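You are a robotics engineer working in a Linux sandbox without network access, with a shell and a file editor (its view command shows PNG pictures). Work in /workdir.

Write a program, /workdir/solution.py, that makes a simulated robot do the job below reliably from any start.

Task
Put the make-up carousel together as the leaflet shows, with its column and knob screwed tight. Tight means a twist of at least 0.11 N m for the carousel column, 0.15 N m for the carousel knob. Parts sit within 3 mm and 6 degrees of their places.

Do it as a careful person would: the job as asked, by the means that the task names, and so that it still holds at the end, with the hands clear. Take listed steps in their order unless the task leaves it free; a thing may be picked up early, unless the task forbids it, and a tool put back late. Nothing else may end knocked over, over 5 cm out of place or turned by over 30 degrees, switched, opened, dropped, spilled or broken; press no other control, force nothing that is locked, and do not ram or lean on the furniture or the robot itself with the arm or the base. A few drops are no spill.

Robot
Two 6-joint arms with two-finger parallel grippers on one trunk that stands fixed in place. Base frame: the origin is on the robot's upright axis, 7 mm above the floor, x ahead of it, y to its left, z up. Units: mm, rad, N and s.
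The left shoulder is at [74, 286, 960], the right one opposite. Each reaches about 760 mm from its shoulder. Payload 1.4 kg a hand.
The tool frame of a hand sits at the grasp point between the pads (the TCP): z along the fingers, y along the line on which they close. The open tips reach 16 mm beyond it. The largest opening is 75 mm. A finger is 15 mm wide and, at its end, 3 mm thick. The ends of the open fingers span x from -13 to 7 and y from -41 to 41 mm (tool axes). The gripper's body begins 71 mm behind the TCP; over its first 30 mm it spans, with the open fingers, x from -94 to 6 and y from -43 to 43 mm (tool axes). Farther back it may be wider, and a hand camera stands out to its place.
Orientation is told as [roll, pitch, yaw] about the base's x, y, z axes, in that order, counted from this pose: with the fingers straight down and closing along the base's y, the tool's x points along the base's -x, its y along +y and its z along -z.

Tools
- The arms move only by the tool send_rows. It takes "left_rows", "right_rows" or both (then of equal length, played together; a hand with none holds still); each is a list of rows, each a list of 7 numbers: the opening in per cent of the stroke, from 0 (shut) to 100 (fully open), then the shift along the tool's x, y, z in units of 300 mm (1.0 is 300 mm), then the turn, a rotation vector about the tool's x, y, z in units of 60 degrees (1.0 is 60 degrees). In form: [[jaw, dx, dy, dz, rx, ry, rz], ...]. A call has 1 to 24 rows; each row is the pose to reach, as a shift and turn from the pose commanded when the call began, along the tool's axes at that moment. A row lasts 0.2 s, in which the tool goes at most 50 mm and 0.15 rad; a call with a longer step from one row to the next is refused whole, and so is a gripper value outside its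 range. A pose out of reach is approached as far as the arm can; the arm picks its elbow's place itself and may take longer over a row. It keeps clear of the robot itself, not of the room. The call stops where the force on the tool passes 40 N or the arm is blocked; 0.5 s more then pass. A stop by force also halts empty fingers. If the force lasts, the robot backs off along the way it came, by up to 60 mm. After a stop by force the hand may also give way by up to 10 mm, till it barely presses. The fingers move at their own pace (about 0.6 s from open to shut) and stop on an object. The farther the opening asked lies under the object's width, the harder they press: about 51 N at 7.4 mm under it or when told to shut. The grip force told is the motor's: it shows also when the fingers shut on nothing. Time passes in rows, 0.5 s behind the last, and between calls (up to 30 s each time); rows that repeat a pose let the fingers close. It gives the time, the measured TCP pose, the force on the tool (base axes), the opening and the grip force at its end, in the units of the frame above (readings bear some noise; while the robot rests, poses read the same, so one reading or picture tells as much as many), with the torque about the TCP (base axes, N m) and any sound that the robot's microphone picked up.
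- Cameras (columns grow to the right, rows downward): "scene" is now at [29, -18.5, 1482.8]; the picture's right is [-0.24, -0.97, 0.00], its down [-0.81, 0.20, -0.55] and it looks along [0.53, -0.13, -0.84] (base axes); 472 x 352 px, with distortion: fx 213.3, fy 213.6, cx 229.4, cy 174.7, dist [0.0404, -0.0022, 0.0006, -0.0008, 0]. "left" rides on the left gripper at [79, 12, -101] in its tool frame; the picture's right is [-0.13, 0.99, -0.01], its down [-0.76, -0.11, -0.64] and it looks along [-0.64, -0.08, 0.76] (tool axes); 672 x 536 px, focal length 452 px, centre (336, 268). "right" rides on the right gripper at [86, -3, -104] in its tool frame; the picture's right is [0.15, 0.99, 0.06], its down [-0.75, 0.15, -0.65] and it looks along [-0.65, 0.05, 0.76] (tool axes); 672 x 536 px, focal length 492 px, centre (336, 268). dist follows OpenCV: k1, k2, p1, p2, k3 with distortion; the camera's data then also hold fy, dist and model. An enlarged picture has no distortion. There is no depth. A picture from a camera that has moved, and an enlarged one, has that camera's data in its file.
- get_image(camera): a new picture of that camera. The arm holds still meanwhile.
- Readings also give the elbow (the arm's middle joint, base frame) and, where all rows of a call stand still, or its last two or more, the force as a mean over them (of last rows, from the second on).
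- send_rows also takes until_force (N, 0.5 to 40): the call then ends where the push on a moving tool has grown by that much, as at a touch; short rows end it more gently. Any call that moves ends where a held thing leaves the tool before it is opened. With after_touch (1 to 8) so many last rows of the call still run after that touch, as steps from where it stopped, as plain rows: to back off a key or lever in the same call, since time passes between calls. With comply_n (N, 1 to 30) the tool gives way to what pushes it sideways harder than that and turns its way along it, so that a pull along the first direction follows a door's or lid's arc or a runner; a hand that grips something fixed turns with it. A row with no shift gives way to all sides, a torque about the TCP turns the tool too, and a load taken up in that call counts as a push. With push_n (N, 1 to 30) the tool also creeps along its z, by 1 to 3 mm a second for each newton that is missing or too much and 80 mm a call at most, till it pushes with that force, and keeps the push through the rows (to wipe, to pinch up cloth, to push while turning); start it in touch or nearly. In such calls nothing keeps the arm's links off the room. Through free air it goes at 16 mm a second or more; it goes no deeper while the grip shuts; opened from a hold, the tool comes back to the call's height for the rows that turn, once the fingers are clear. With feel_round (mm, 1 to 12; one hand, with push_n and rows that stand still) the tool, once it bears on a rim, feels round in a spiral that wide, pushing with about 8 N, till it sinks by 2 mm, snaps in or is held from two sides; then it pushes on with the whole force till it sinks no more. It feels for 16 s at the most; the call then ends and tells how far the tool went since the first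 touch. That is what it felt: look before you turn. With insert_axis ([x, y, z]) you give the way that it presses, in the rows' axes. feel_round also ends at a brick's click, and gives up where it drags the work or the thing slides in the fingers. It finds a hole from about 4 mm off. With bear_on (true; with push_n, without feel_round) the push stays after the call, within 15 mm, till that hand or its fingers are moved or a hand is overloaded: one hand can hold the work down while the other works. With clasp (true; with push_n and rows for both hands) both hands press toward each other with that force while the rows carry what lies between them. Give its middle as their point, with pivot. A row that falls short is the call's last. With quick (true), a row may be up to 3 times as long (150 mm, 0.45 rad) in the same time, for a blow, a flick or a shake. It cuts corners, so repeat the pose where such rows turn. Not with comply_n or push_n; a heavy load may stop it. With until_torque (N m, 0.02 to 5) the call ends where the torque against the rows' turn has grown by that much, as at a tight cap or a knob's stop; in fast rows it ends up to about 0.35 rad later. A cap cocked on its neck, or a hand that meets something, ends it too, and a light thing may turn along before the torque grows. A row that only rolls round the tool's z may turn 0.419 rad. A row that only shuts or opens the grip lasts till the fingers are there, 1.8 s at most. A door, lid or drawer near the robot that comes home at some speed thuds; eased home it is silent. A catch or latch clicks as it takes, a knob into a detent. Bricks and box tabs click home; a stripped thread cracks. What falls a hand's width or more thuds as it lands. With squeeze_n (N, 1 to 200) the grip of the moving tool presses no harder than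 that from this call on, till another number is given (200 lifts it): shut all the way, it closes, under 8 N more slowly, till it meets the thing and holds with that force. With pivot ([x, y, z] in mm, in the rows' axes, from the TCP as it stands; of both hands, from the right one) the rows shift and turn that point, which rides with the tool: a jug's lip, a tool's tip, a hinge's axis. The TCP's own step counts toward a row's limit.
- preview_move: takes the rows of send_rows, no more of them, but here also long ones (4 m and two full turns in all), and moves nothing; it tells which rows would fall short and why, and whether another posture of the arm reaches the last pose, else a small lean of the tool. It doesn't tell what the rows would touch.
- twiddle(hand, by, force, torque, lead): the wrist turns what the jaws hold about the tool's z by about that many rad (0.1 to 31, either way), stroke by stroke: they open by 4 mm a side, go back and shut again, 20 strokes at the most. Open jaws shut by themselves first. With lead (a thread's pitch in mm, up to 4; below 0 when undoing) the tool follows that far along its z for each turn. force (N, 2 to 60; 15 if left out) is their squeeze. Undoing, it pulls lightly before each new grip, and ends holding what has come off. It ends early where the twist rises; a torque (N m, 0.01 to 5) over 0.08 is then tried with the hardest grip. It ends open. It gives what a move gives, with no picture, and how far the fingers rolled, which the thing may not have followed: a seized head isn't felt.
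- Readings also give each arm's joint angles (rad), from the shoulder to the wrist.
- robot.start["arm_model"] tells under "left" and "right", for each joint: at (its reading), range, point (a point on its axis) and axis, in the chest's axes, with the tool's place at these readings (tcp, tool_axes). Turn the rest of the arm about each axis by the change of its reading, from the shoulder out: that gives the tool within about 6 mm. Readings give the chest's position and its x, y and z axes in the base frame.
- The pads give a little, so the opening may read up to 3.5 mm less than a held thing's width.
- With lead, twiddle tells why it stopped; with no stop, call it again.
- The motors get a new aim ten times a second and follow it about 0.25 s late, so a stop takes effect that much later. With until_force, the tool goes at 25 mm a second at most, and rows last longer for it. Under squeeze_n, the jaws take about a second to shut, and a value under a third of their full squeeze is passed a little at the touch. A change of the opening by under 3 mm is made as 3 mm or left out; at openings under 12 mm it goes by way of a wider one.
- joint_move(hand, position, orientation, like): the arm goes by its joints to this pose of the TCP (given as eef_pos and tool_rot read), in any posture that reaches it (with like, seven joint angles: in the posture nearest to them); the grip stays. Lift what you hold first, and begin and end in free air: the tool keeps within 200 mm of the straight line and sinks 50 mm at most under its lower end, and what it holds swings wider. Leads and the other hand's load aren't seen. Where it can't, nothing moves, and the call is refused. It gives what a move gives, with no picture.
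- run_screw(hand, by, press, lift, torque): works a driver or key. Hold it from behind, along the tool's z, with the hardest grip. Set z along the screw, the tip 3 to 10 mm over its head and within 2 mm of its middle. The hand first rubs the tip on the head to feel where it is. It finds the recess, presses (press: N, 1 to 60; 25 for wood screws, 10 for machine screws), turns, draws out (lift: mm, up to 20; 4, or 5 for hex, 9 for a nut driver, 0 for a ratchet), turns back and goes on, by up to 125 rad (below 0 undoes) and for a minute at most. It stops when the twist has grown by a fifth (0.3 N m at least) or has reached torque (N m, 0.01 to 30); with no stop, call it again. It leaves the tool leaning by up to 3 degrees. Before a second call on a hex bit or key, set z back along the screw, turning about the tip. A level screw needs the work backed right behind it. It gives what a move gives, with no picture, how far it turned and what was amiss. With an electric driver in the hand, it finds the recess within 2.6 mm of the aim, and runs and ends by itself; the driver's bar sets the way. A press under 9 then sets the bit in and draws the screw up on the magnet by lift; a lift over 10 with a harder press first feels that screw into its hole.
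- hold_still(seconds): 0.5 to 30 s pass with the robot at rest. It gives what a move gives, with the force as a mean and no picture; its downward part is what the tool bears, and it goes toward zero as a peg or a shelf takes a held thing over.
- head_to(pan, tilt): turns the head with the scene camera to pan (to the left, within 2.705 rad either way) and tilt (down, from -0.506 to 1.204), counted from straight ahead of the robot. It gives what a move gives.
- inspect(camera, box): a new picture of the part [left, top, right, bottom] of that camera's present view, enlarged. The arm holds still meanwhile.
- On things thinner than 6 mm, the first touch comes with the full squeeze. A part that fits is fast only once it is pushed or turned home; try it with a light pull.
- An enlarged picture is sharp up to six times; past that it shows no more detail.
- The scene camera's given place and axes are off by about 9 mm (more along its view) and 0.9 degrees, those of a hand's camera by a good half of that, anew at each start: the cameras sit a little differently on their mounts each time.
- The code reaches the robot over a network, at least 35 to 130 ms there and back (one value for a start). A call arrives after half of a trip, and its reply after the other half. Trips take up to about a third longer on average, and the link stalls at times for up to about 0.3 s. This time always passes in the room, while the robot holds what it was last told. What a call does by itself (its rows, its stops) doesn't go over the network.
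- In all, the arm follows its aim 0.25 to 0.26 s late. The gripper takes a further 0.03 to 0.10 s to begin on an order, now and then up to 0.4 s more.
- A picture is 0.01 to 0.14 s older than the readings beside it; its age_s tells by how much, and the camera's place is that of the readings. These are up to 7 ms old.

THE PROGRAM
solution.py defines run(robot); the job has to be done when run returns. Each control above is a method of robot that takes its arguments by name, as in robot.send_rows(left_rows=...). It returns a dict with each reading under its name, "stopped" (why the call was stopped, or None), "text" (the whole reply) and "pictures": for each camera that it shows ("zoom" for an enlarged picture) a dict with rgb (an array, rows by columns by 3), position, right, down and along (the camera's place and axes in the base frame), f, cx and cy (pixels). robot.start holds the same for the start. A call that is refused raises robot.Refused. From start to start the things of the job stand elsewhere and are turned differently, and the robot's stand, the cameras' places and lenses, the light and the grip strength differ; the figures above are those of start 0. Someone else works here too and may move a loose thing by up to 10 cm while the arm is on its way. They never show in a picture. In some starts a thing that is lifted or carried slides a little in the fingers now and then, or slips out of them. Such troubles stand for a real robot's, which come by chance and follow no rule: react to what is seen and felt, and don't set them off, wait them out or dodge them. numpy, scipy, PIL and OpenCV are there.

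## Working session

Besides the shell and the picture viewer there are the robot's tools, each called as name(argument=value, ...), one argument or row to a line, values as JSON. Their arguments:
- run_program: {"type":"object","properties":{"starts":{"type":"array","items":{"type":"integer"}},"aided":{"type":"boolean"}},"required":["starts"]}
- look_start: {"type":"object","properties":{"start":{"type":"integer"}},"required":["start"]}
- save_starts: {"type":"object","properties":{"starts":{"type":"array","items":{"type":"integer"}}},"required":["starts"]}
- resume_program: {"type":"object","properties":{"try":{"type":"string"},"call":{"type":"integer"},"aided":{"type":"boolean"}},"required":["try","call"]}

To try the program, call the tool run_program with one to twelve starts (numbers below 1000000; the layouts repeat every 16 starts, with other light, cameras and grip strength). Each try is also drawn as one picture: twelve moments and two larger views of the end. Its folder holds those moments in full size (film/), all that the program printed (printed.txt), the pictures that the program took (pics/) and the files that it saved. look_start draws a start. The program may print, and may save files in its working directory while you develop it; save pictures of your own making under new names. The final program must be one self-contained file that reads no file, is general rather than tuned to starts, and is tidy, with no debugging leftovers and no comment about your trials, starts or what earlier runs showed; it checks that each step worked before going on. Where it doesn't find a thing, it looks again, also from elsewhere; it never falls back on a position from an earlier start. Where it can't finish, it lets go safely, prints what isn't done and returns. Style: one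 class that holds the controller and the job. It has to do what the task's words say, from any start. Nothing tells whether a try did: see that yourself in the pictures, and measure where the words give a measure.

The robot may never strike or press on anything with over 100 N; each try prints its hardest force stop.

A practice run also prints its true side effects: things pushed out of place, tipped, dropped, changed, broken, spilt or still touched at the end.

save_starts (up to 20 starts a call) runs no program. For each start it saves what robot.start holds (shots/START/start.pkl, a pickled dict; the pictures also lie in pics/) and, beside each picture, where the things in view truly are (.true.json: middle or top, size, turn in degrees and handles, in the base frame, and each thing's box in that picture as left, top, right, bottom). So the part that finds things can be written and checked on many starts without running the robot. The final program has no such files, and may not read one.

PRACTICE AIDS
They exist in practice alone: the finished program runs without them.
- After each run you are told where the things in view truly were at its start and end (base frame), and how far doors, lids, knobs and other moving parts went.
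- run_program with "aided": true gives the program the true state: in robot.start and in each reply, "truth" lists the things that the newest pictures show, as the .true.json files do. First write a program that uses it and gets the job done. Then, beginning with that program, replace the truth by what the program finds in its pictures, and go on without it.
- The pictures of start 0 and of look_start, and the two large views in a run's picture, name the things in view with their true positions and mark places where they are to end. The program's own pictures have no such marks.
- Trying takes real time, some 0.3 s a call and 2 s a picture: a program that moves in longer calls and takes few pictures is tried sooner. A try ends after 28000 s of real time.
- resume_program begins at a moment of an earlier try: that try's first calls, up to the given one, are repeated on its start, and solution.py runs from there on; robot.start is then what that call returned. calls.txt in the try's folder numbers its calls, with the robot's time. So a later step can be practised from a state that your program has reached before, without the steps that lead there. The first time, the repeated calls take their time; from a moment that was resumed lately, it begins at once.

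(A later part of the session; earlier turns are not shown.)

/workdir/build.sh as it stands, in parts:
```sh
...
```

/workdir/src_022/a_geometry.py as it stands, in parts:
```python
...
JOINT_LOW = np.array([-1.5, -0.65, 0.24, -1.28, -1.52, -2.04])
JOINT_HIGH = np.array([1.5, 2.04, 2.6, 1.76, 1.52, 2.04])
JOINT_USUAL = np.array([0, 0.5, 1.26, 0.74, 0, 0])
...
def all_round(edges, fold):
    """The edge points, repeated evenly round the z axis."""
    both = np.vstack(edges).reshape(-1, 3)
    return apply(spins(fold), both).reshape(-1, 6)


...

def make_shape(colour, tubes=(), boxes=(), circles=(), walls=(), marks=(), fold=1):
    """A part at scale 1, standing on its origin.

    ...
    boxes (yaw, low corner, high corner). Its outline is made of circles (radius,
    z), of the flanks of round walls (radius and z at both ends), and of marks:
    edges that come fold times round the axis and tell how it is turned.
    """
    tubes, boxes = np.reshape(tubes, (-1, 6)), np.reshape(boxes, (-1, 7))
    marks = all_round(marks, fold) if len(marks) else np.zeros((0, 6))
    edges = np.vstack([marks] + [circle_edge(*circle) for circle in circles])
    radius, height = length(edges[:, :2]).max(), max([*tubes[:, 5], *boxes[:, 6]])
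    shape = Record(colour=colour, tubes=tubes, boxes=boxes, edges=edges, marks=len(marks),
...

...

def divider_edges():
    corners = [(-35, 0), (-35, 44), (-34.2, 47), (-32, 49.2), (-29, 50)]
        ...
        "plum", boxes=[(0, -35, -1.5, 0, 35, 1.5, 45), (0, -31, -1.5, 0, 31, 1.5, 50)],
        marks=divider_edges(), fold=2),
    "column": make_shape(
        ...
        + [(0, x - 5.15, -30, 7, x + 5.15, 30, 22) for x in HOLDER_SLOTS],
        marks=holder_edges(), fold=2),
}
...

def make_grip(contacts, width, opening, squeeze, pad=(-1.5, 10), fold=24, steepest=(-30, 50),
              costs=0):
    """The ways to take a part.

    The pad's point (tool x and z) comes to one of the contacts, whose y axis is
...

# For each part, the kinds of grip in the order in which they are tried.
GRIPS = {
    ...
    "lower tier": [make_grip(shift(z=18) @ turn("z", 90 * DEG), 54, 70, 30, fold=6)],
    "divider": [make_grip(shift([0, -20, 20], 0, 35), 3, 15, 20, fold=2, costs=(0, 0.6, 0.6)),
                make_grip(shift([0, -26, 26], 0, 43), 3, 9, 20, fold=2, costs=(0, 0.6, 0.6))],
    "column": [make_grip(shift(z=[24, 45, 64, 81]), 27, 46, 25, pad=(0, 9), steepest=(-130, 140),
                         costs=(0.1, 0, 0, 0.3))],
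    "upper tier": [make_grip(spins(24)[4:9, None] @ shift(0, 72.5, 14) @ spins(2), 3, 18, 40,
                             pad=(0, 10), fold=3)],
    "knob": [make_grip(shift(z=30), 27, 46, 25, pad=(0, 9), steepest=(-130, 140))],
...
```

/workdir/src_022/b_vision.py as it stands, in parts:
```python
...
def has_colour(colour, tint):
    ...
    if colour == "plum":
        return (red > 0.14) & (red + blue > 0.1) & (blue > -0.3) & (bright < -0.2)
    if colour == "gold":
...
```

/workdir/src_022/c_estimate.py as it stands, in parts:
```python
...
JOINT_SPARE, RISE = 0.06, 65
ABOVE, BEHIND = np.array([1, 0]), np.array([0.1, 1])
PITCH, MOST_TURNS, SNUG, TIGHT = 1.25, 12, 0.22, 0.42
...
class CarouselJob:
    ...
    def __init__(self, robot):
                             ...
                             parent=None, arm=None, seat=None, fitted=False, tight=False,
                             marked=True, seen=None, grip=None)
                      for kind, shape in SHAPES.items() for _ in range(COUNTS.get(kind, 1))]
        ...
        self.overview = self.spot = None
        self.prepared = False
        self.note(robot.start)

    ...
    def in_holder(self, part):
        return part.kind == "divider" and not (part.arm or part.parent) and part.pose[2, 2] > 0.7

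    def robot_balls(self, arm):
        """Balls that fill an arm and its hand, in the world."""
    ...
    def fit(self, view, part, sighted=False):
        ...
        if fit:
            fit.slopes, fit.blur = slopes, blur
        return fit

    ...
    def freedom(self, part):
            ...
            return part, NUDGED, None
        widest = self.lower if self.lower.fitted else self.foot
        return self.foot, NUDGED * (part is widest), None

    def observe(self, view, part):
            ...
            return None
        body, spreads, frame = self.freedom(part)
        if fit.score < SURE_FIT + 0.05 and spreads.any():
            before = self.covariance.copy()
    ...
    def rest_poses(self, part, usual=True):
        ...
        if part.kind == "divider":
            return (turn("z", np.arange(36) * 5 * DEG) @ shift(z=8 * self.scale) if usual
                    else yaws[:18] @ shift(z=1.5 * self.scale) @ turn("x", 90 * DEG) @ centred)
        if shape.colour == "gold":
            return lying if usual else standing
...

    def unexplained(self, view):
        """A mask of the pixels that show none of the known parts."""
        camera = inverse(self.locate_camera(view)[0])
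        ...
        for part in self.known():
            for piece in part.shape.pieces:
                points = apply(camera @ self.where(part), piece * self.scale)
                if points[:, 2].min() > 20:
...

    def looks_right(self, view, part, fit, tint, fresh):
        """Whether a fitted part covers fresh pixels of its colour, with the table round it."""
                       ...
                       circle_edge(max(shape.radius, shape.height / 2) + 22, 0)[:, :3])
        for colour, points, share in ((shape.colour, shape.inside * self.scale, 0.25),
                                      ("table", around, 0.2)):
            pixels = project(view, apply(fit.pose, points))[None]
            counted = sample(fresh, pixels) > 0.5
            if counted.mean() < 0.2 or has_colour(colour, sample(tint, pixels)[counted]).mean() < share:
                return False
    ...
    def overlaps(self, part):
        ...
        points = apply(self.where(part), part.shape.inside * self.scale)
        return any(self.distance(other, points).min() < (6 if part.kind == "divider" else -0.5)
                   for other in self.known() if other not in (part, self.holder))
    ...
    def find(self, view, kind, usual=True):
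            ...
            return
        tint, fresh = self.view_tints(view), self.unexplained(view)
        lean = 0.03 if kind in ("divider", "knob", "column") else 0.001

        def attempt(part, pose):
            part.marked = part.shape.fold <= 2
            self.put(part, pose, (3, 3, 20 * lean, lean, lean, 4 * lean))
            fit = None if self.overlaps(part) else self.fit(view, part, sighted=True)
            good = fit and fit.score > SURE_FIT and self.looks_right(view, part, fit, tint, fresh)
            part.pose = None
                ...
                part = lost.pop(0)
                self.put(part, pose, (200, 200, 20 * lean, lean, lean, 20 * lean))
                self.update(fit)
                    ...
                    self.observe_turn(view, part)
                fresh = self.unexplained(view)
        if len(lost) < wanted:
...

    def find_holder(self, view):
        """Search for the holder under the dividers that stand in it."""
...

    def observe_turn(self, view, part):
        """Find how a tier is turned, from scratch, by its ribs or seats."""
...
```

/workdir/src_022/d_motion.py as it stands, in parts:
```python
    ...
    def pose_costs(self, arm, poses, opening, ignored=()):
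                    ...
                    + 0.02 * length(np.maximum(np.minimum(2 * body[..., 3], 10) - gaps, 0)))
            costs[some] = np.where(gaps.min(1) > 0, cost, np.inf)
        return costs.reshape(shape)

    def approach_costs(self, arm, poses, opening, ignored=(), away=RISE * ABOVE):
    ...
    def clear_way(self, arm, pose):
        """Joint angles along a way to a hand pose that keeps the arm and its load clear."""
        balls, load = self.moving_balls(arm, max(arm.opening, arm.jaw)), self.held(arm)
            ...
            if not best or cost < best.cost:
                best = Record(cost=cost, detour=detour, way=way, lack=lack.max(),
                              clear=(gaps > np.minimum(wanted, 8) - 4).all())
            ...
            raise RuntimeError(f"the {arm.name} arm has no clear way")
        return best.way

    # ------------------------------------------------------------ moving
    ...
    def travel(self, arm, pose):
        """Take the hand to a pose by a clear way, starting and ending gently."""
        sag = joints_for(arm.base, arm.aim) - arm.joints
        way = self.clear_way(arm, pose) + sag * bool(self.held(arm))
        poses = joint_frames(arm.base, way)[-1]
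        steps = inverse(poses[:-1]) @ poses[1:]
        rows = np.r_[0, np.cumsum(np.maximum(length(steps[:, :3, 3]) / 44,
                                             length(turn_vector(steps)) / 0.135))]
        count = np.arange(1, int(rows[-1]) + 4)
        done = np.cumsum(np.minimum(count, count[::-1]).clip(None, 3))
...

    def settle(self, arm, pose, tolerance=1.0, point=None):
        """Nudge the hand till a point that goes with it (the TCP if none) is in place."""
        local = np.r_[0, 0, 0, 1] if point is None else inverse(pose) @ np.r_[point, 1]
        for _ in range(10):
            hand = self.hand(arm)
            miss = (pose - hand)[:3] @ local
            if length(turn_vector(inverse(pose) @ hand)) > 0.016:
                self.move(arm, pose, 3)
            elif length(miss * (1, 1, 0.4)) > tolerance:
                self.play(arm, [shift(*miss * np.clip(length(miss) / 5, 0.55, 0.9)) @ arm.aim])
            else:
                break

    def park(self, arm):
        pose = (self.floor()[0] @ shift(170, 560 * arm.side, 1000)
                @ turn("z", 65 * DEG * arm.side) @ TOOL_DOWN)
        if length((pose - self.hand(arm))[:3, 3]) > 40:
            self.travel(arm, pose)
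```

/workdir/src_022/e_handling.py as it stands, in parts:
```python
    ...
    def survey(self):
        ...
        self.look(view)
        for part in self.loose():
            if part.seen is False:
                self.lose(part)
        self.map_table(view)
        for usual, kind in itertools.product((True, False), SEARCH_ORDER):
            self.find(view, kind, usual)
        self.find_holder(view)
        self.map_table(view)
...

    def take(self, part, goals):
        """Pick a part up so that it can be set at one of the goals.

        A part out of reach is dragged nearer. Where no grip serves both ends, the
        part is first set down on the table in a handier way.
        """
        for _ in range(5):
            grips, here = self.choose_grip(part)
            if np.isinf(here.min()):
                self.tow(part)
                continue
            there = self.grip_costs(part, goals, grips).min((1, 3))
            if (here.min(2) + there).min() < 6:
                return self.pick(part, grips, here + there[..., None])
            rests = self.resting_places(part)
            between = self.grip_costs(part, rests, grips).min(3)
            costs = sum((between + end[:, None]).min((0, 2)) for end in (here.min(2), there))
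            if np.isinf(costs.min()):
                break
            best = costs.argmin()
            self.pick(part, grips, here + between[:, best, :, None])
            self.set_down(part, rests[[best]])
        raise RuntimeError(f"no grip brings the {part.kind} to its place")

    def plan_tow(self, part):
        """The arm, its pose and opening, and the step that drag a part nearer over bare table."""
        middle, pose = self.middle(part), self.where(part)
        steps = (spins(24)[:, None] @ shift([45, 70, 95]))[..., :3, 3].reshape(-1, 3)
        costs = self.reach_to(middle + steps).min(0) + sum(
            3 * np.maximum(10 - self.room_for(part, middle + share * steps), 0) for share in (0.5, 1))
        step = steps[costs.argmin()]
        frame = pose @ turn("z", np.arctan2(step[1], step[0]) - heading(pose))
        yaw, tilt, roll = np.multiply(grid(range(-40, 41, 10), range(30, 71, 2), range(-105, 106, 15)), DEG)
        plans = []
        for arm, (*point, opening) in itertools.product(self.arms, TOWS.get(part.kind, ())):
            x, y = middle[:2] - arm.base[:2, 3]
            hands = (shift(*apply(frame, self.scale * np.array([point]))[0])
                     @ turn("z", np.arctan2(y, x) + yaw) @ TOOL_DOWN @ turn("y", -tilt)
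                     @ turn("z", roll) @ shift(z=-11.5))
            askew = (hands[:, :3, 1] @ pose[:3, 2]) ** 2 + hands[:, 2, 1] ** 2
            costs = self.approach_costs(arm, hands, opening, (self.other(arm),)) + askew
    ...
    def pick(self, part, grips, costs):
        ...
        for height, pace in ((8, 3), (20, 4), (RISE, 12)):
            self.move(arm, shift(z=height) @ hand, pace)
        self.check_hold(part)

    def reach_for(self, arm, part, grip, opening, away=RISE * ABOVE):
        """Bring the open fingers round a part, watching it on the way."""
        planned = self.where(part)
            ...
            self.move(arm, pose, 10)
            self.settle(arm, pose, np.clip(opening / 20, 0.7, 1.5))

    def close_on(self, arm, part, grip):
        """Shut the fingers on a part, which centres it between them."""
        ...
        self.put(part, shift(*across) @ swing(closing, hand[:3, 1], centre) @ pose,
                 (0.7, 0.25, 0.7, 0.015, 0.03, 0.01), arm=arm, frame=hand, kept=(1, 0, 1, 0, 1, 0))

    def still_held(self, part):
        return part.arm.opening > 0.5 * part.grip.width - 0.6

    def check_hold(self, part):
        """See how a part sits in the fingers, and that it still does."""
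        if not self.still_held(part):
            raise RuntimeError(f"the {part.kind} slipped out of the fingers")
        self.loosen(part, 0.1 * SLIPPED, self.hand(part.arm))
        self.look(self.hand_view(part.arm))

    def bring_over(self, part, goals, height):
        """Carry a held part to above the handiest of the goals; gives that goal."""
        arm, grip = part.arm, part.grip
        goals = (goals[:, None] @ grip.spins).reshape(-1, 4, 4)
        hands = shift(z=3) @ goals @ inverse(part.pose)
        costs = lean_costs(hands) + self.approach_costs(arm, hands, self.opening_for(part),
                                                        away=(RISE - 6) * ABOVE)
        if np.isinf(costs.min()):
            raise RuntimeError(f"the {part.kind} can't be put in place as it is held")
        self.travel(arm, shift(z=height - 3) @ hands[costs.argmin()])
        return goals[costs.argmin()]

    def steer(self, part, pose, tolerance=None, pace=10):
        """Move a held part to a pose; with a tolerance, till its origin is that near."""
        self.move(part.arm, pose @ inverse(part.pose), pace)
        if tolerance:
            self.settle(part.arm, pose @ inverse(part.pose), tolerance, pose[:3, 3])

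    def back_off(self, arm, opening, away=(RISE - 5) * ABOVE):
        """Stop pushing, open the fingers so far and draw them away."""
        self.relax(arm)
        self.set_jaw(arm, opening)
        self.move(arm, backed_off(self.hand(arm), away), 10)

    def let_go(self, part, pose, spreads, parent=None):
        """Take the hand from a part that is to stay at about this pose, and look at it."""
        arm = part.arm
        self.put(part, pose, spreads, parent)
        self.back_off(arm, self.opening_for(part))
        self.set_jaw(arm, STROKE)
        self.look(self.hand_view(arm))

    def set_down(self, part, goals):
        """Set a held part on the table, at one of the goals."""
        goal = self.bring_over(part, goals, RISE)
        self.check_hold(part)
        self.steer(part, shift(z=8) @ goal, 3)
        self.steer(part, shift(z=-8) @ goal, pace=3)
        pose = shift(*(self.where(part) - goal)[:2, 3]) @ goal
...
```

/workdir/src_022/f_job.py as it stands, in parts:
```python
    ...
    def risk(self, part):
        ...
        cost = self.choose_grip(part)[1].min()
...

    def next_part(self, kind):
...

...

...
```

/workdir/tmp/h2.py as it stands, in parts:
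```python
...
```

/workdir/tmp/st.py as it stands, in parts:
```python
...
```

```bash
cd /workdir && cat > tmp/e2.py <<'E'
import sys,glob; sys.path.insert(0,'tools')
from ed import *
# ---- motion
sub("[1.5, 2.04, 2.6, 1.76","[1.5, 2.04, 2.12, 1.76")
sub('''        """Joint angles along a way to a hand pose that keeps the arm and its load clear."""''',
    '''        """Joint angles along a way to a hand pose that keeps arm and load clear; and how clear."""''')
sub("way=way, lack=lack.max(),","way=way, gaps=gaps, lack=lack.max(),")
sub("        return best.way\n","        return best.way, best.gaps\n")
sub('''        sag = joints_for(arm.base, arm.aim) - arm.joints
        way = self.clear_way(arm, pose) + sag * bool(self.held(arm))
''','''        way, gaps = self.clear_way(arm, pose)
        if self.held(arm):
            way += joints_for(arm.base, arm.aim) - arm.joints
''')
sub('''"""Take the hand to a pose by a clear way, starting and ending gently."""''','''"""Take the hand to a pose by a clear way, slowly at its ends and close to things."""''')
sub('''        rows = np.r_[0, np.cumsum(np.maximum(length(steps[:, :3, 3]) / 44,
                                             length(turn_vector(steps)) / 0.135))]
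''','''        sizes = np.maximum(length(steps[:, :3, 3]) / 44, length(turn_vector(steps)) / 0.135)
        rows = np.r_[0, np.cumsum(sizes / np.clip(np.minimum(gaps[:-1], gaps[1:]) / 50, 0.3, 1))]
''')
redef('settle','''
    def settle(self, arm, pose, tolerance=1.0, point=None):
        """Nudge the hand till a point that goes with it (the TCP if none) is in place, or it sticks."""
        local = np.r_[0, 0, 0, 1] if point is None else inverse(pose) @ np.r_[point, 1]
        lag = arm.aim - arm.read
        for _ in range(10):
            hand = self.hand(arm)
            miss = (pose - hand)[:3] @ local
            if length((arm.aim - arm.read - lag)[:3, 3]) > 10:
                break
            if length(turn_vector(inverse(pose) @ hand)) > 0.016:
                self.move(arm, pose, 3)
            elif length(miss * (1, 1, 0.4)) > tolerance:
                self.play(arm, [shift(*miss * np.clip(length(miss) / 5, 0.55, 0.9)) @ arm.aim])
            else:
                break
''')
# ---- shapes
sub("def make_shape(colour, tubes=(), boxes=(), circles=(), walls=(), marks=(), fold=1):","def make_shape(colour, tubes=(), boxes=(), circles=(), lines=(), walls=(), marks=(), fold=1):")
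sub('''    z), of the flanks of round walls (radius and z at both ends), and of marks:
    edges that come fold times round the axis and tell how it is turned.
''','''    z), of the flanks of round walls (radius and z at both ends), and of lines and
    marks, which come fold times round the axis. The marks tell how it is turned.
''')
sub('''    marks = all_round(marks, fold) if len(marks) else np.zeros((0, 6))
    edges = np.vstack([marks] + [circle_edge(*circle) for circle in circles])
''','''    marks = all_round(marks, fold)
    edges = np.vstack([marks, all_round(lines, fold)] + [circle_edge(*circle) for circle in circles])
''')
sub("both = np.vstack(edges).reshape(-1, 3)","both = np.vstack([np.zeros((0, 6)), *edges]).reshape(-1, 3)")
redef('divider_edges','''
def face_edges(corners, spacing):
    """Edges through corners (x, z) of a divider's face, and their mirror images."""
    return [segment_edge((side * a[0], 1.5, a[1]), (side * b[0], 1.5, b[1]), spacing)
            for a, b in zip(corners, corners[1:]) for side in (1, -1)]
''')
sub('''        marks=divider_edges(), fold=2),''','''        lines=face_edges([(0, 0), (35, 0), (35, 44)], 3) + face_edges([(29, 50), (0, 50)], 3),
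        marks=face_edges([(34.8, 45.6), (33.24, 48.24), (30.6, 49.8)], 3), fold=2),''')
sub("marks=holder_edges(), fold=2)","lines=holder_edges(), fold=2)")
sub('''costs=(0, 0.6, 0.6))],
    "column"''','''costs=(0, 0.6, 0.6)),
                make_grip([shift(z=25) @ turn("y", angle * DEG) @ shift([-15, 0, 15], 0, half - 9)
                           for angle, half in ((90, 35), (180, 25))], 3, 15, 20, fold=2),
                make_grip(shift([0, -12, 12], 0, 25)[:, None] @ turn("x", 90 * DEG) @ spins(2), 50, 62,
                          15, pad=(4.9, 15.5), fold=2, steepest=(0, 50), costs=(0, 0, 1, 1, 1, 1))],
    "column"''')
# ---- grips as styles
for f in glob.glob('src/*.py'):
    s=open(f).read(); open(f,'w').write(s.replace("part.grip","part.style").replace("grip=None","style=None").replace("self.opening_for(part)","self.opening_for(part.style)").replace("make_grip","make_style").replace("GRIPS","STYLES"))
sub('"""The ways to take a part.\n','"""A style of gripping a part.\n')
sub("the kinds of grip in the order","the styles of gripping it in the order")
redef('grips','''
    def grips(self, part, style):
        """The hand's poses on a part, in the part's frame, by way and spin; and the ways' costs."""
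        ways = self.scaled(style.contacts) @ style.hands
        balls = move_balls(ways, self.moving_balls(self.arms[0], self.opening_for(style)))
        gaps = self.scale * distance_to(part.shape, balls[..., :3].reshape(-1, 3) / self.scale)
        clear = (gaps.reshape(balls.shape[:-1]) > balls[..., 3]).all(-1)
        return Record(style=style, poses=style.spins @ ways[clear][:, None],
                      costs=(style.costs * clear)[clear])
''')
redef('opening_for','''
    def opening_for(self, style):
        return min(style.opening * self.scale, STROKE)
''')
sub("self.approach_costs(arm, hands, self.opening_for(part.style), (part, self.other(arm)))","self.approach_costs(arm, hands, self.opening_for(grips.style), (part, self.other(arm)))")
sub('''            costs[some] = np.where(gaps.min(1) > 0, cost, np.inf)
        return costs.reshape(shape)''','''            costs[some] = np.where(gaps.min(1) > 0, cost, np.inf)
        # Each mishap makes it likelier that things are done another way.
        return costs.reshape(shape) + 0.2 * self.mishaps * self.random.random(shape)''')
sub("        self.prepared = False\n","        self.prepared, self.mishaps = False, 0\n")
sub('''        for attempt in range(ATTEMPTS):
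            try:
                if attempt:''','''        for self.mishaps in range(ATTEMPTS):
            try:
                if self.mishaps:''')
redef('choose_grip','''
    def grips_here(self, part):
        """The grips of the first style that gets at a part where it is, and their costs."""
        for rank, style in enumerate(STYLES[part.kind]):
            grips = self.grips(part, style)
            costs = self.grip_costs(part, self.where(part)[None], grips)[:, 0] + 8 * rank
            if np.isfinite(costs.min()):
                break
        return grips, costs
''')
redef('take','''
    def take(self, part, goals):
        """Get hold of a part so that it can be set at one of the goals.

        A part out of reach is dragged nearer. Where no grip serves both ends, the
        part is first set down on the table in a handier way; a divider, which
        wouldn't stand there, is passed to the other hand.
        """
        for _ in range(7):
            if not part.arm:
                self.fetch(part, goals)
            elif np.isfinite(self.placings(part, goals)[1].min()):
                return
            elif part.kind == "divider":
                self.hand_over(part, goals)
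            else:
                self.set_down(part, self.resting_places(part))
        raise RuntimeError(f"no grip brings the {part.kind} to its place")

    def fetch(self, part, goals):
        """Pick a part up for one of the goals, or else move it so that this can be done."""
        if not part.marked:
            self.examine(part)
        grips, here = self.grips_here(part)
        if np.isinf(here.min()):
            return self.tow(part)
        there = self.grip_costs(part, goals, grips).min((1, 3))
        if part.kind == "divider":
            return self.pick(part, grips, here + np.minimum(there, 9)[..., None])
        if (here.min(2) + there).min() < 6:
            return self.pick(part, grips, here + there[..., None])
        rests = self.resting_places(part)
        between = self.grip_costs(part, rests, grips).min(3)
        costs = sum((between + end[:, None]).min((0, 2)) for end in (here.min(2), there))
        if np.isinf(costs.min()):
            return self.tow(part)
        self.pick(part, grips, here + between[:, costs.argmin(), :, None])
        return self.set_down(part, rests[[costs.argmin()]])

    def views_of(self, part, arm):
        """Views of a part: from the head, then from a hand's camera on ever new sides."""
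        yield self.head_view(self.middle(part))
        poses = self.viewpoints(arm, self.middle(part))
        eyes, novelty = (poses @ arm.mount)[:, :3, 3], np.inf
        for _ in range(min(3, len(poses))):
            novelty = np.minimum(novelty, length(eyes - (self.hand(arm) @ arm.mount)[:3, 3]))
            arm.jaw = STROKE
            self.travel(arm, poses[(novelty + eyes[:, 2]).argmax()])
            yield self.hand_view(arm)
        self.park(arm)
        yield self.head_view(self.middle(part))

    def examine(self, part):
        """Look from several sides at a part that rests in an unusual way."""
        arm = self.arms[self.reach_to(self.middle(part)).argmin()]
        self.park(self.other(arm))
        seen = []
        for view in self.views_of(part, arm):
            self.look(view)
            seen.append(part.seen and self.observe_turn(view, part))
        if seen.count(True) <= seen.count(False):
            self.lose(part)
            raise RuntimeError(f"the {part.kind} isn't as it seemed")
''')
s=open('src/f_job.py').read(); a=s.index('    def views_of'); b=s.index('    def sits'); open('src/f_job.py','w').write(s[:a]+s[b:])
sub('''        self.reach_for(arm, part, grip, self.opening_for(part.style))
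        self.close_on(arm, part, grip)
''','''        self.reach_for(arm, part, grip, self.opening_for(grips.style))
        self.close_on(arm, part, grip, grips.style)
''')
sub('''            self.move(arm, shift(z=height) @ hand, pace)
        self.check_hold(part)
''','''            self.move(arm, shift(z=height) @ hand, pace)
        self.check_hold(part)
        if part.kind == "divider" and part.style is not STYLES["divider"][0]:
            self.present(part)
''')
sub("self.settle(arm, pose, np.clip(opening / 20, 0.7, 1.5))",'''self.settle(arm, pose, 0.8 if part.kind == "divider" else 1.5)
        if length((pose - self.hand(arm))[:3, 3]) > 8:
            raise RuntimeError(f"the fingers don't get to the {part.kind}")''')
sub("def close_on(self, arm, part, grip):","def close_on(self, arm, part, grip, style):")
sub('''        if part.kind == "divider":
            self.set_jaw(arm, 0, 2)
        self.set_jaw(arm, 0, part.style.squeeze)
        width = part.style.width * self.scale
''','''        if style is STYLES["divider"][-1]:
            self.nudge(arm, -7 * UP)
        # Shutting slowly spares the holder a jolt, which would topple the other dividers.
        if part.kind == "divider":
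            self.set_jaw(arm, 0, 2)
        self.set_jaw(arm, 0, style.squeeze)
        width = style.width * self.scale
''')
sub('''kept=(1, 0, 1, 0, 1, 0))
''','''kept=(1, 0, 1, 0, 1, 0))
        part.style = style
''')
sub('''    def check_hold(self, part):
        """See how a part sits in the fingers, and that it still does."""
''','''    def check_hold(self, part, *others):
        """See that a part still sits in the fingers, and how; and how it stands to others."""
''')
sub('''        self.look(self.hand_view(part.arm))

''','''        self.look(self.hand_view(part.arm))
        self.look(self.head_view(self.middle(part)), [part, *others])

    def poses_in_air(self, part, *points):
        """Poses of a part, turned every way, with its middle at one of the points."""
        turns = np.tile(np.eye(4), (1500, 1, 1))
        turns[:, :3, :3] = Rotation.from_quat(self.random.normal(size=(1500, 4))).as_matrix()
        return (shift(*np.transpose(points))[:, None] @ turns
                @ shift(z=-part.shape.height / 2)).reshape(-1, 4, 4)

    def present(self, part):
        """Turn a held divider's face to the head camera, to see how it sits in the fingers."""
        arm, eye = part.arm, self.locate_camera(self.overview)[0][:3, 3]
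        point = np.array([420, 230 * arm.side, 170])
        poses = self.poses_in_air(part, point)
        hands = poses @ inverse(part.pose)
        costs = (self.pose_costs(arm, hands, arm.opening)
                 + 0.5 * length(turn_vector(inverse(self.hand(arm)) @ hands)))
        balls = self.moving_balls(arm, arm.opening)
        for k in np.flatnonzero(np.isfinite(costs)):
            hidden = hidden_by_balls(move_balls(hands[k], balls), apply(poses[k], part.shape.inside), eye)
            costs[k] += 8 * hidden.mean() - 5 * min(abs(poses[k, :3, 1] @ unit(eye - point)), 0.7)
        self.travel(arm, hands[costs.argmin()])
        self.loosen(part, SLIPPED, self.hand(arm))
        view = self.head_view(point)
        if self.observe(view, part):
            self.observe_turn(view, part)

    def plan_hand_over(self, part, goals):
        """Where to hold a divider out, and the grip and style in which the other hand takes it."""
        giver, taker = part.arm, self.other(part.arm)
        holding = move_balls(inverse(part.pose), self.moving_balls(giver, self.opening_for(part.style)))

        def apart(grip, opening):
            balls = move_balls(grip, self.moving_balls(taker, opening))
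            return (cdist(balls[:, :3], holding[:, :3]) - balls[:, 3:] - holding[:, 3]).min()

        options, plans = [], []
        for style in STYLES["divider"][:-1]:
            grips = self.grips(part, style)
            there = self.grip_costs(part, goals, grips)[int(taker.side < 0)].min((0, 2))
            for way, spin in np.ndindex(grips.poses.shape[:2]):
                grip = grips.poses[way, spin]
                gap = min(apart(grip, self.opening_for(style)),
                          apart(backed_off(grip, RISE * ALONG), STROKE) - ARMS_APART)
                # A grip that doesn't serve the goals should leave the top free for the next.
                if gap > 3:
                    options.append((min(there[way], 9 + grip[2, 3] / 20) + 10 / gap, grip, style))
        poses = self.poses_in_air(part, (400, 0, 230), (400, -90, 230), (400, 90, 230))
        giving = self.approach_costs(giver, poses @ inverse(part.pose), STROKE, (taker,), RISE * ALONG)
        poses, giving = poses[np.isfinite(giving)], giving[np.isfinite(giving)]
        for cost, grip, style in sorted(options, key=lambda option: option[0])[:30]:
            costs = giving + self.approach_costs(taker, poses @ grip, STROKE, (giver, part), RISE * ALONG)
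            if np.isfinite(costs.min()):
                plans.append((cost + costs.min(), poses[costs.argmin()], grip, style))
        if not plans:
            raise RuntimeError("the divider can't be passed to the other hand")
        return min(plans, key=lambda plan: plan[0])[1:]

    def hand_over(self, part, goals):
        giver, taker, opening = part.arm, self.other(part.arm), self.opening_for(part.style)
        pose, grip, style = self.plan_hand_over(part, goals)
        self.travel(giver, pose @ inverse(part.pose))
        self.reach_for(taker, part, grip, self.opening_for(style), RISE * ALONG)
        self.close_on(taker, part, grip, style)
        self.back_off(giver, opening, RISE * ALONG)
        self.park(giver)
        self.present(part)

''')
sub("ABOVE, BEHIND = np.array([1, 0]), np.array([0.1, 1])","ABOVE, BEHIND, ALONG = np.array([(1, 0), (0.1, 1), (0, 1)])")
redef('bring_over','''
    def placings(self, part, goals):
        """All poses that put a held part at one of the goals, and how awkward each is."""
        goals = (goals[:, None] @ part.style.spins).reshape(-1, 4, 4)
        hands = shift(z=3) @ goals @ inverse(part.pose)
        return goals, lean_costs(hands) + self.approach_costs(
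            part.arm, hands, self.opening_for(part.style), away=(RISE - 6) * ABOVE)

    def bring_over(self, part, goals, height):
        """Carry a held part to above the handiest of the goals; gives that goal."""
        goals, costs = self.placings(part, goals)
        if np.isinf(costs.min()):
            raise RuntimeError(f"the {part.kind} can't be put in place as it is held")
        self.travel(part.arm, shift(z=height) @ goals[costs.argmin()] @ inverse(part.pose))
        return goals[costs.argmin()]
''')
redef('watch','')
sub("self.watch(part)","self.check_hold(part, self.carrier_for(part))")
sub('''        cost = self.choose_grip(part)[1].min()
        return cost + 8 * (part.style is not STYLES["divider"][0]) - np.clip(play, -2, 6)
''','''        return min(self.grips_here(part)[1].min(), 40) - np.clip(play, -2, 6) + 10 * (not part.marked)
''')
sub("self.risk(part) + 0.5 * self.random.random())","self.risk(part) + self.mishaps ** 3 * self.random.random())")
sub('''        if not part.arm:
            self.take(part, self.where(carrier) @ seats)
        arm, frame = part.arm, self.where(carrier)
        part.seat = inverse(frame) @ self.bring_over(part, frame @ seats, place.mouth * self.scale + 28)
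        if not any(self.insert(part) for _ in range(5)):
            raise RuntimeError(f"the {kind} doesn't go into its seat")
''','''        for _ in range(3):
            self.take(part, self.where(carrier) @ seats)
            arm, frame = part.arm, self.where(carrier)
            part.seat = inverse(frame) @ self.bring_over(part, frame @ seats, place.mouth * self.scale + 28)
            if self.insert(part) or self.insert(part):
                break
            if kind == "divider":
                self.present(part)
        else:
            raise RuntimeError(f"the {kind} doesn't go into its seat")
''')
sub("grip, best, best_worth = part.style, None, 6","style, best, best_worth = part.style, None, 6")
sub("grip.contacts[-1, 0])","style.contacts[-1, 0])")
sub("grip.hands[grip.hands[:, 2, 2] < -0.6]","style.hands[style.hands[:, 2, 2] < -0.6]")
sub('''            good = np.isfinite(self.pose_costs(arm, poses, self.opening_for(part.style), (part,))).all(0)
''','''            good = (np.isfinite(self.pose_costs(arm, poses, self.opening_for(style), (part,)))
                    & (joint_room(self.joints_at(arm, poses)) > 2 * JOINT_SPARE)).all(0)
''')
# ---- edge-on plates
sub('''        if part.kind == "divider":
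            # Seen edge on, a plate tells little of how it lies within its own plane.
            blur[[0, 2, 4]] *= 1 + 1.5 / max(abs(unit(inverse(seen)[:3, 3])[1]), 0.15) ** 2
''','''        facing = abs(unit(inverse(seen)[:3, 3])[1]) if part.kind == "divider" else np.inf
        # Seen edge on, a plate tells little of how it lies within its own plane.
        blur[[0, 2, 4]] *= 1 + 1.5 / max(facing, 0.08) ** 2
        blur *= 10 if part is self.holder else 1
''')
sub("            fit.slopes, fit.blur = slopes, blur\n        return fit","            fit.slopes, fit.blur, fit.edge_on = slopes, blur, facing < 0.15\n        return fit")
sub('''        body, spreads, frame = self.freedom(part)
''','''        if fit.edge_on and (fit.score < GOOD_FIT or self.surprise(fit) > 16):
            return None
        body, spreads, frame = self.freedom(part)
''')
sub("if fit.score < SURE_FIT + 0.05 and spreads.any():","if fit.score < SURE_FIT + 0.05 and spreads.any() and not fit.edge_on:")
sub('''        widest = self.lower if self.lower.fitted else self.foot
        return self.foot, NUDGED * (part is widest), None''','''        wide = (self.lower, self.upper) if self.lower.fitted else (self.foot,)
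        return self.foot, NUDGED * (part in wide), None''')
E
python tmp/e2.py && ./build.sh && grep -n "in_holder\|marked" src/*.py | cut -c1-150
```

```text
src/a_geometry.py:310:def outline(shape, eye, marked):
src/a_geometry.py:312:    edges = [shape.edges if marked else shape.edges[shape.marks:]]
src/c_estimate.py:29:                             marked=True, seen=None, style=None)
src/c_estimate.py:143:        What is known of the twist components that are marked in kept is carried
src/c_estimate.py:181:    def in_holder(self, part):
src/c_estimate.py:226:        edges = outline(part.shape, inverse(seen)[:3, 3] / self.scale, part.marked) * self.scale
src/c_estimate.py:227:        if self.in_holder(part):
src/c_estimate.py:498:            part.marked = part.shape.fold <= 2
src/c_estimate.py:524:        poses = np.array([self.where(part) for part in self.known() if self.in_holder(part)])
src/c_estimate.py:560:            part.marked = True
src/e_handling.py:130:        if not part.marked:
src/f_job.py:7:            if room < 10 and not (part is self.foot or self.in_holder(part)):
src/f_job.py:27:        return min(self.grips_here(part)[1].min(), 40) - np.clip(play, -2, 6) + 10 * (not part.marked)
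```

```bash
cd /workdir && cat > tmp/e3.py <<'E'
import sys,glob; sys.path.insert(0,'tools')
from ed import *
sub("marked=True, seen=None, style=None)","marked=True, upright=0, seen=None, style=None)")
sub("not (part is self.foot or self.in_holder(part))",'part.kind not in ("foot", "divider")')
sub("part.pose[2, 2] > 0.7\n\n    def robot_balls","part.pose[2, 2] > 0.93\n\n    def robot_balls")
sub('''            return (turn("z", np.arange(36) * 5 * DEG) @ shift(z=8 * self.scale) if usual
                    else yaws[:18] @ shift(z=1.5 * self.scale) @ turn("x", 90 * DEG) @ centred)
''','''            if usual:
                return spins(72)[:36] @ shift(z=8 * self.scale)
            leans = turn("x", np.radians([0, 20, 40, 60, 75, 90])) @ turn("y", [0.2, 0, 0, 0, 0, 0])
            heights = shift(z=self.scale * np.array([31, 31, 28, 23, 16, 8]))
            return (yaws[:, None] @ heights @ leans @ centred).reshape(-1, 4, 4)
''')
sub('''        lean = 0.03 if kind in ("divider", "knob", "column") else 0.001

        def attempt(part, pose):
            part.marked = part.shape.fold <= 2
            self.put(part, pose, (3, 3, 20 * lean, lean, lean, 4 * lean))
''','''        toppled = kind == "divider" and not usual
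        lean = 0.03 if kind in ("divider", "knob", "column") or not usual else 0.001
        resting = (8, 0.15, 0.15) if toppled else (20 * lean, lean, lean)

        def attempt(part, pose):
            part.marked, part.upright = part.shape.fold <= 2 and not toppled, 0 if toppled else np.inf
            self.put(part, pose, (3 + 3 * toppled, 3, *resting, 4 * lean))
''')
sub("self.put(part, pose, (200, 200, 20 * lean, lean, lean, 20 * lean))","self.put(part, pose, (200, 200, *resting, 20 * lean))")
sub('''        for colour, points, share in ((shape.colour, shape.inside * self.scale, 0.25),
                                      ("table", around, 0.2)):
''','''        tests = [(shape.colour, shape.inside * self.scale, 0.2, 0.25), ("table", around, 0.2, 0.2)]
        if not part.upright:
            tests = [(shape.colour, shape.inside * self.scale, 0.4, 0.85)]
        for colour, points, new, share in tests:
''')
sub("if counted.mean() < 0.2 or has","if counted.mean() < new or has")
sub('''< (6 if part.kind == "divider" else -0.5)''','''< least''')
sub('''        return any(self.distance(other, points).min()''','''        least = 6 if part.kind == "divider" and part.upright else -0.5 if part.upright else -2
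        return any(self.distance(other, points).min()''')
sub('''    def observe_turn(self''','''    def observe_top(self, view, part):
        """Weigh up which long edge of a divider has the round corners, and take that as its top."""
        pose, marks = self.where(part), part.shape.edges[:part.shape.marks] * self.scale
        seen = inverse(self.locate_camera(view)[0]) @ pose
        over = shift(z=part.shape.height * self.scale) @ turn("x", np.pi)
        for sign, way in ((1, np.eye(4)), (-1, over)):
            shown = marks[self.in_sight(view, part, pose @ way, seen @ way, marks[:, :3])]
            if len(shown):
                part.upright += sign * len(shown) * (edge_match(view, shown, seen[None] @ way, 0.7)[0] - 0.1)
        if part.upright < 0:
            part.upright *= -1
            self.put(part, pose @ over, np.zeros(6), part.parent, part.arm, kept=(1,) * 6)

    def observe_turn(self''')
sub('''            seen.append(part.seen and self.observe_turn(view, part))
''','''            seen.append(part.seen)
            if part.seen:
                self.observe_top(view, part)
        part.marked = True
''')
sub('''        if self.observe(view, part):
            self.observe_turn(view, part)''','''        if self.observe(view, part):
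            self.observe_top(view, part)''')
sub('''        if not part.marked:
            self.examine''','''        if part.kind == "divider" and not part.marked:
            self.examine''')
sub("Look from several sides at a part that rests in an unusual way.","Look from several sides at a divider that doesn't stand upright.")
E
python tmp/e3.py && ./build.sh && cat > tmp/d1.py <<'E'
import sys; sys.path.insert(0,'tools')
from st import *
ims=[]
for run,st,n in ((21,2,300),(21,2,320),(21,2,364),(21,11,47),(21,11,260)):
    try: j,v=state(run,st,n)
    except FileNotFoundError: print('no',n); continue
    for p in j.parts: p.upright=np.inf
    j.look(v)
    for p in j.loose():
        if p.seen is False: j.lose(p)
    t=time.time(); j.find(v,'divider',True); k=len(j.known()); j.find(v,'divider',False)
    print(st,n,'found',len(j.known())-k,round(time.time()-t,1),[(a[1],a[2],a[3]) for a in truth(j,'divider') if a[3]])
    for p in j.of_kind('divider'):
        if p.pose is not None and not p.marked:
            j.observe_top(v,p); print('  ',(j.middle(p)+[0,0,j.state[0]]).round(),round(np.arccos(j.where(p)[2,2])/DEG),round(j.fit(v,p).score,2),round(p.upright,1))
    c=project(v,apply(inverse(j.locate_camera(v)[0]),j.middle(j.holder)[None]))[0]*2
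    ims.append(overlay(j,v,j.of_kind('divider') and [p for p in j.known() if p.kind=='divider'],sc=2)[int(c[1])-130:int(c[1])+110,int(c[0])-170:int(c[0])+170])
save('tmp/a.png',ims,3)
E
grep 'look H .*hol' runs/021_start2/log.txt | awk '{printf $1" "}'; python tmp/d1.py
```

```text
45 62 158 300 320 326 343 364 2 300 found 0 1.8 [([450.0, -383.0, 766.0], 148.0, 90), ([422.0, -415.0, 765.0], 148.0, 58), ([383.0, -424.0, 766.0], 147.0, 90)]
2 320 found 0 1.6 [([450.0, -383.0, 766.0], 148.0, 90), ([422.0, -415.0, 765.0], 148.0, 58), ([383.0, -424.0, 766.0], 147.0, 90)]
2 364 found 0 1.6 [([450.0, -383.0, 766.0], 148.0, 90), ([422.0, -415.0, 765.0], 148.0, 58), ([383.0, -424.0, 766.0], 147.0, 90)]
11 47 found 1 2.1 []
   [ 571. -624.  776.] 139 0.54 0.5
11 260 found 0 1.4 [([512.0, -324.0, 775.0], -162.0, 5), ([530.0, -348.0, 765.0], -162.0, 90), ([559.0, -364.0, 773.0], -162.0, 30)]
```

View /workdir/tmp/a.png

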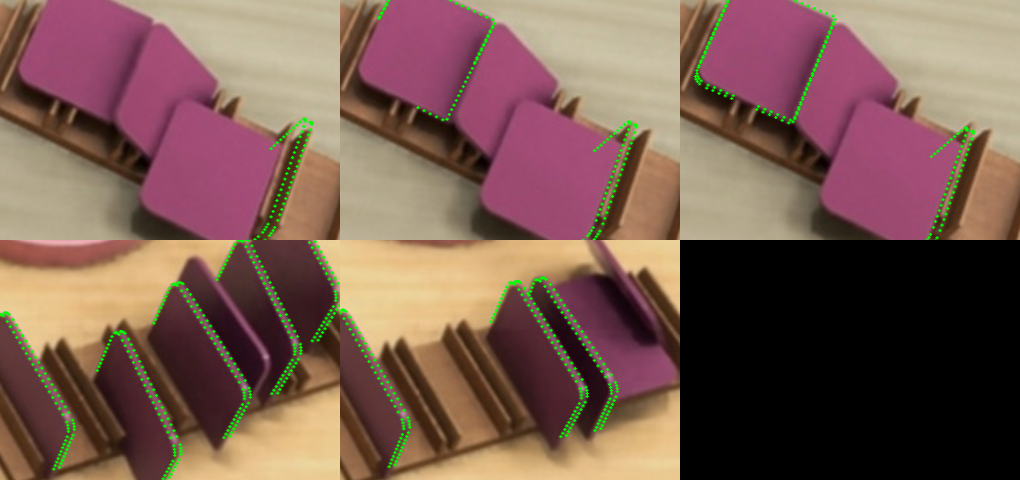

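```bash
cd /workdir && cat > tmp/e4.py <<'E'
import sys,glob; sys.path.insert(0,'tools')
from ed import *
sub("& (blue > -0.3) & (bright < -0.2)","& (blue > -0.3) & (red - bright > 0.7)")
sub('''    def unexplained(self, view):
        """A mask of the pixels that show none of the known parts."""''','''    def unexplained(self, view, but=None):
        """A mask of the pixels that show none of the known parts, but one."""''')
sub("            for piece in part.shape.pieces:\n","            for piece in () if part is but else part.shape.pieces:\n")
sub("tint, fresh = self.view_tints(view), self.unexplained(view)","tint, fresh = self.view_tints(view), self.unexplained(view, self.holder)")
sub("                fresh = self.unexplained(view)","                fresh = self.unexplained(view, self.holder)")
redef('looks_right','''
    def looks_right(self, view, part, seen, tint, fresh=None):
        """Whether a part, so seen, covers fresh pixels of its colour, with the table round it."""
        def share(colour, points):
            pixels = project(view, apply(seen, points))[None]
            counted = in_picture(view, pixels) if fresh is None else sample(fresh, pixels) > 0.5
            return counted.mean() > 0.2 and has_colour(colour, sample(tint, pixels)[counted]).mean()

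        shape = part.shape
        if part.kind == "divider":
            beyond = shape.edges[:, :3] * 1.25 - 6 * UP
            return (share("plum", shape.inside * self.scale) > 0.7
                    and share("plum", beyond * self.scale) < 0.7)
        around = apply(inverse(self.where(part)) @ shift(*self.middle(part)[:2]),
                       circle_edge(max(shape.radius, shape.height / 2) + 22, 0)[:, :3])
        return share(shape.colour, shape.inside * self.scale) > 0.25 and share("table", around) > 0.2
''')
sub("self.looks_right(view, part, fit, tint, fresh)","self.looks_right(view, part, fit.pose, tint, fresh)")
sub('''        for part in self.loose():
            if part.seen is False:
                self.lose(part)
        self.map_table(view)
        for usual, kind in itertools.product((True, False), SEARCH_ORDER):
            self.find(view, kind, usual)
''','''        self.forget_missing(view)
        self.map_table(view)
        self.find_all(view)
''')
sub('''                for usual, kind in itertools.product((True, False), SEARCH_ORDER):
                    self.find(view, kind, usual)
''','''                self.find_all(view)
''')
sub('''    def find_holder(self''','''    def find_all(self, view):
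        # Once the work has begun, a lost divider has most likely toppled.
        if self.prepared:
            self.find(view, "divider", False)
        for usual, kind in itertools.product((True, False), SEARCH_ORDER):
            self.find(view, kind, usual)

    def forget_missing(self, view):
        """Give up the places of the loose parts that a view of the table doesn't bear out."""
        camera, tint = inverse(self.locate_camera(view)[0]), self.view_tints(view)
        for part in self.loose():
            if part.seen and part.kind == "divider" and not part.parent:
                part.seen = bool(self.looks_right(view, part, camera @ self.where(part), tint))
            if part.seen is False:
                self.lose(part)

    def find_holder(self''')
E
python tmp/e4.py && ./build.sh && python - <<'E'
s=open('tmp/d1.py').read()
s=s.replace("""    for p in j.loose():
        if p.seen is False: j.lose(p)
""","""    j.forget_missing(v)
    if n in(364,):
        for p in j.loose():
            if p.kind=='divider': j.lose(p)
""").replace("j.find(v,'divider',True); k=len(j.known()); j.find(v,'divider',False)","k=len(j.known()); j.find_all(v)").replace("-130:","-160:").replace("+170]","+190]")
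open('tmp/d1.py','w').write(s)
E
python tmp/d1.py
```

```text
2 300 found 2 2.7 [([450.0, -383.0, 766.0], 148.0, 90), ([422.0, -415.0, 765.0], 148.0, 58), ([383.0, -424.0, 766.0], 147.0, 90)]
   [ 448. -391.  766.] 90 0.66 4.3
   [ 390. -441.  749.] 91 0.47 2.7
2 320 found 1 1.3 [([450.0, -383.0, 766.0], 148.0, 90), ([422.0, -415.0, 765.0], 148.0, 58), ([383.0, -424.0, 766.0], 147.0, 90)]
   [ 383. -434.  762.] 91 0.64 1.7
2 364 found 2 5.5 [([450.0, -383.0, 766.0], 148.0, 90), ([422.0, -415.0, 765.0], 148.0, 58), ([383.0, -424.0, 766.0], 147.0, 90)]
   [ 448. -391.  766.] 90 0.66 5.1
   [ 382. -433.  764.] 92 0.66 2.2
11 47 found 1 1.7 []
   [ 491. -224.  750.] 96 0.53 2.3
11 260 found 1 3.8 [([512.0, -324.0, 775.0], -162.0, 5), ([530.0, -348.0, 765.0], -162.0, 90), ([559.0, -364.0, 773.0], -162.0, 30)]
   [ 588. -354.  774.] 36 0.54 3.6
```

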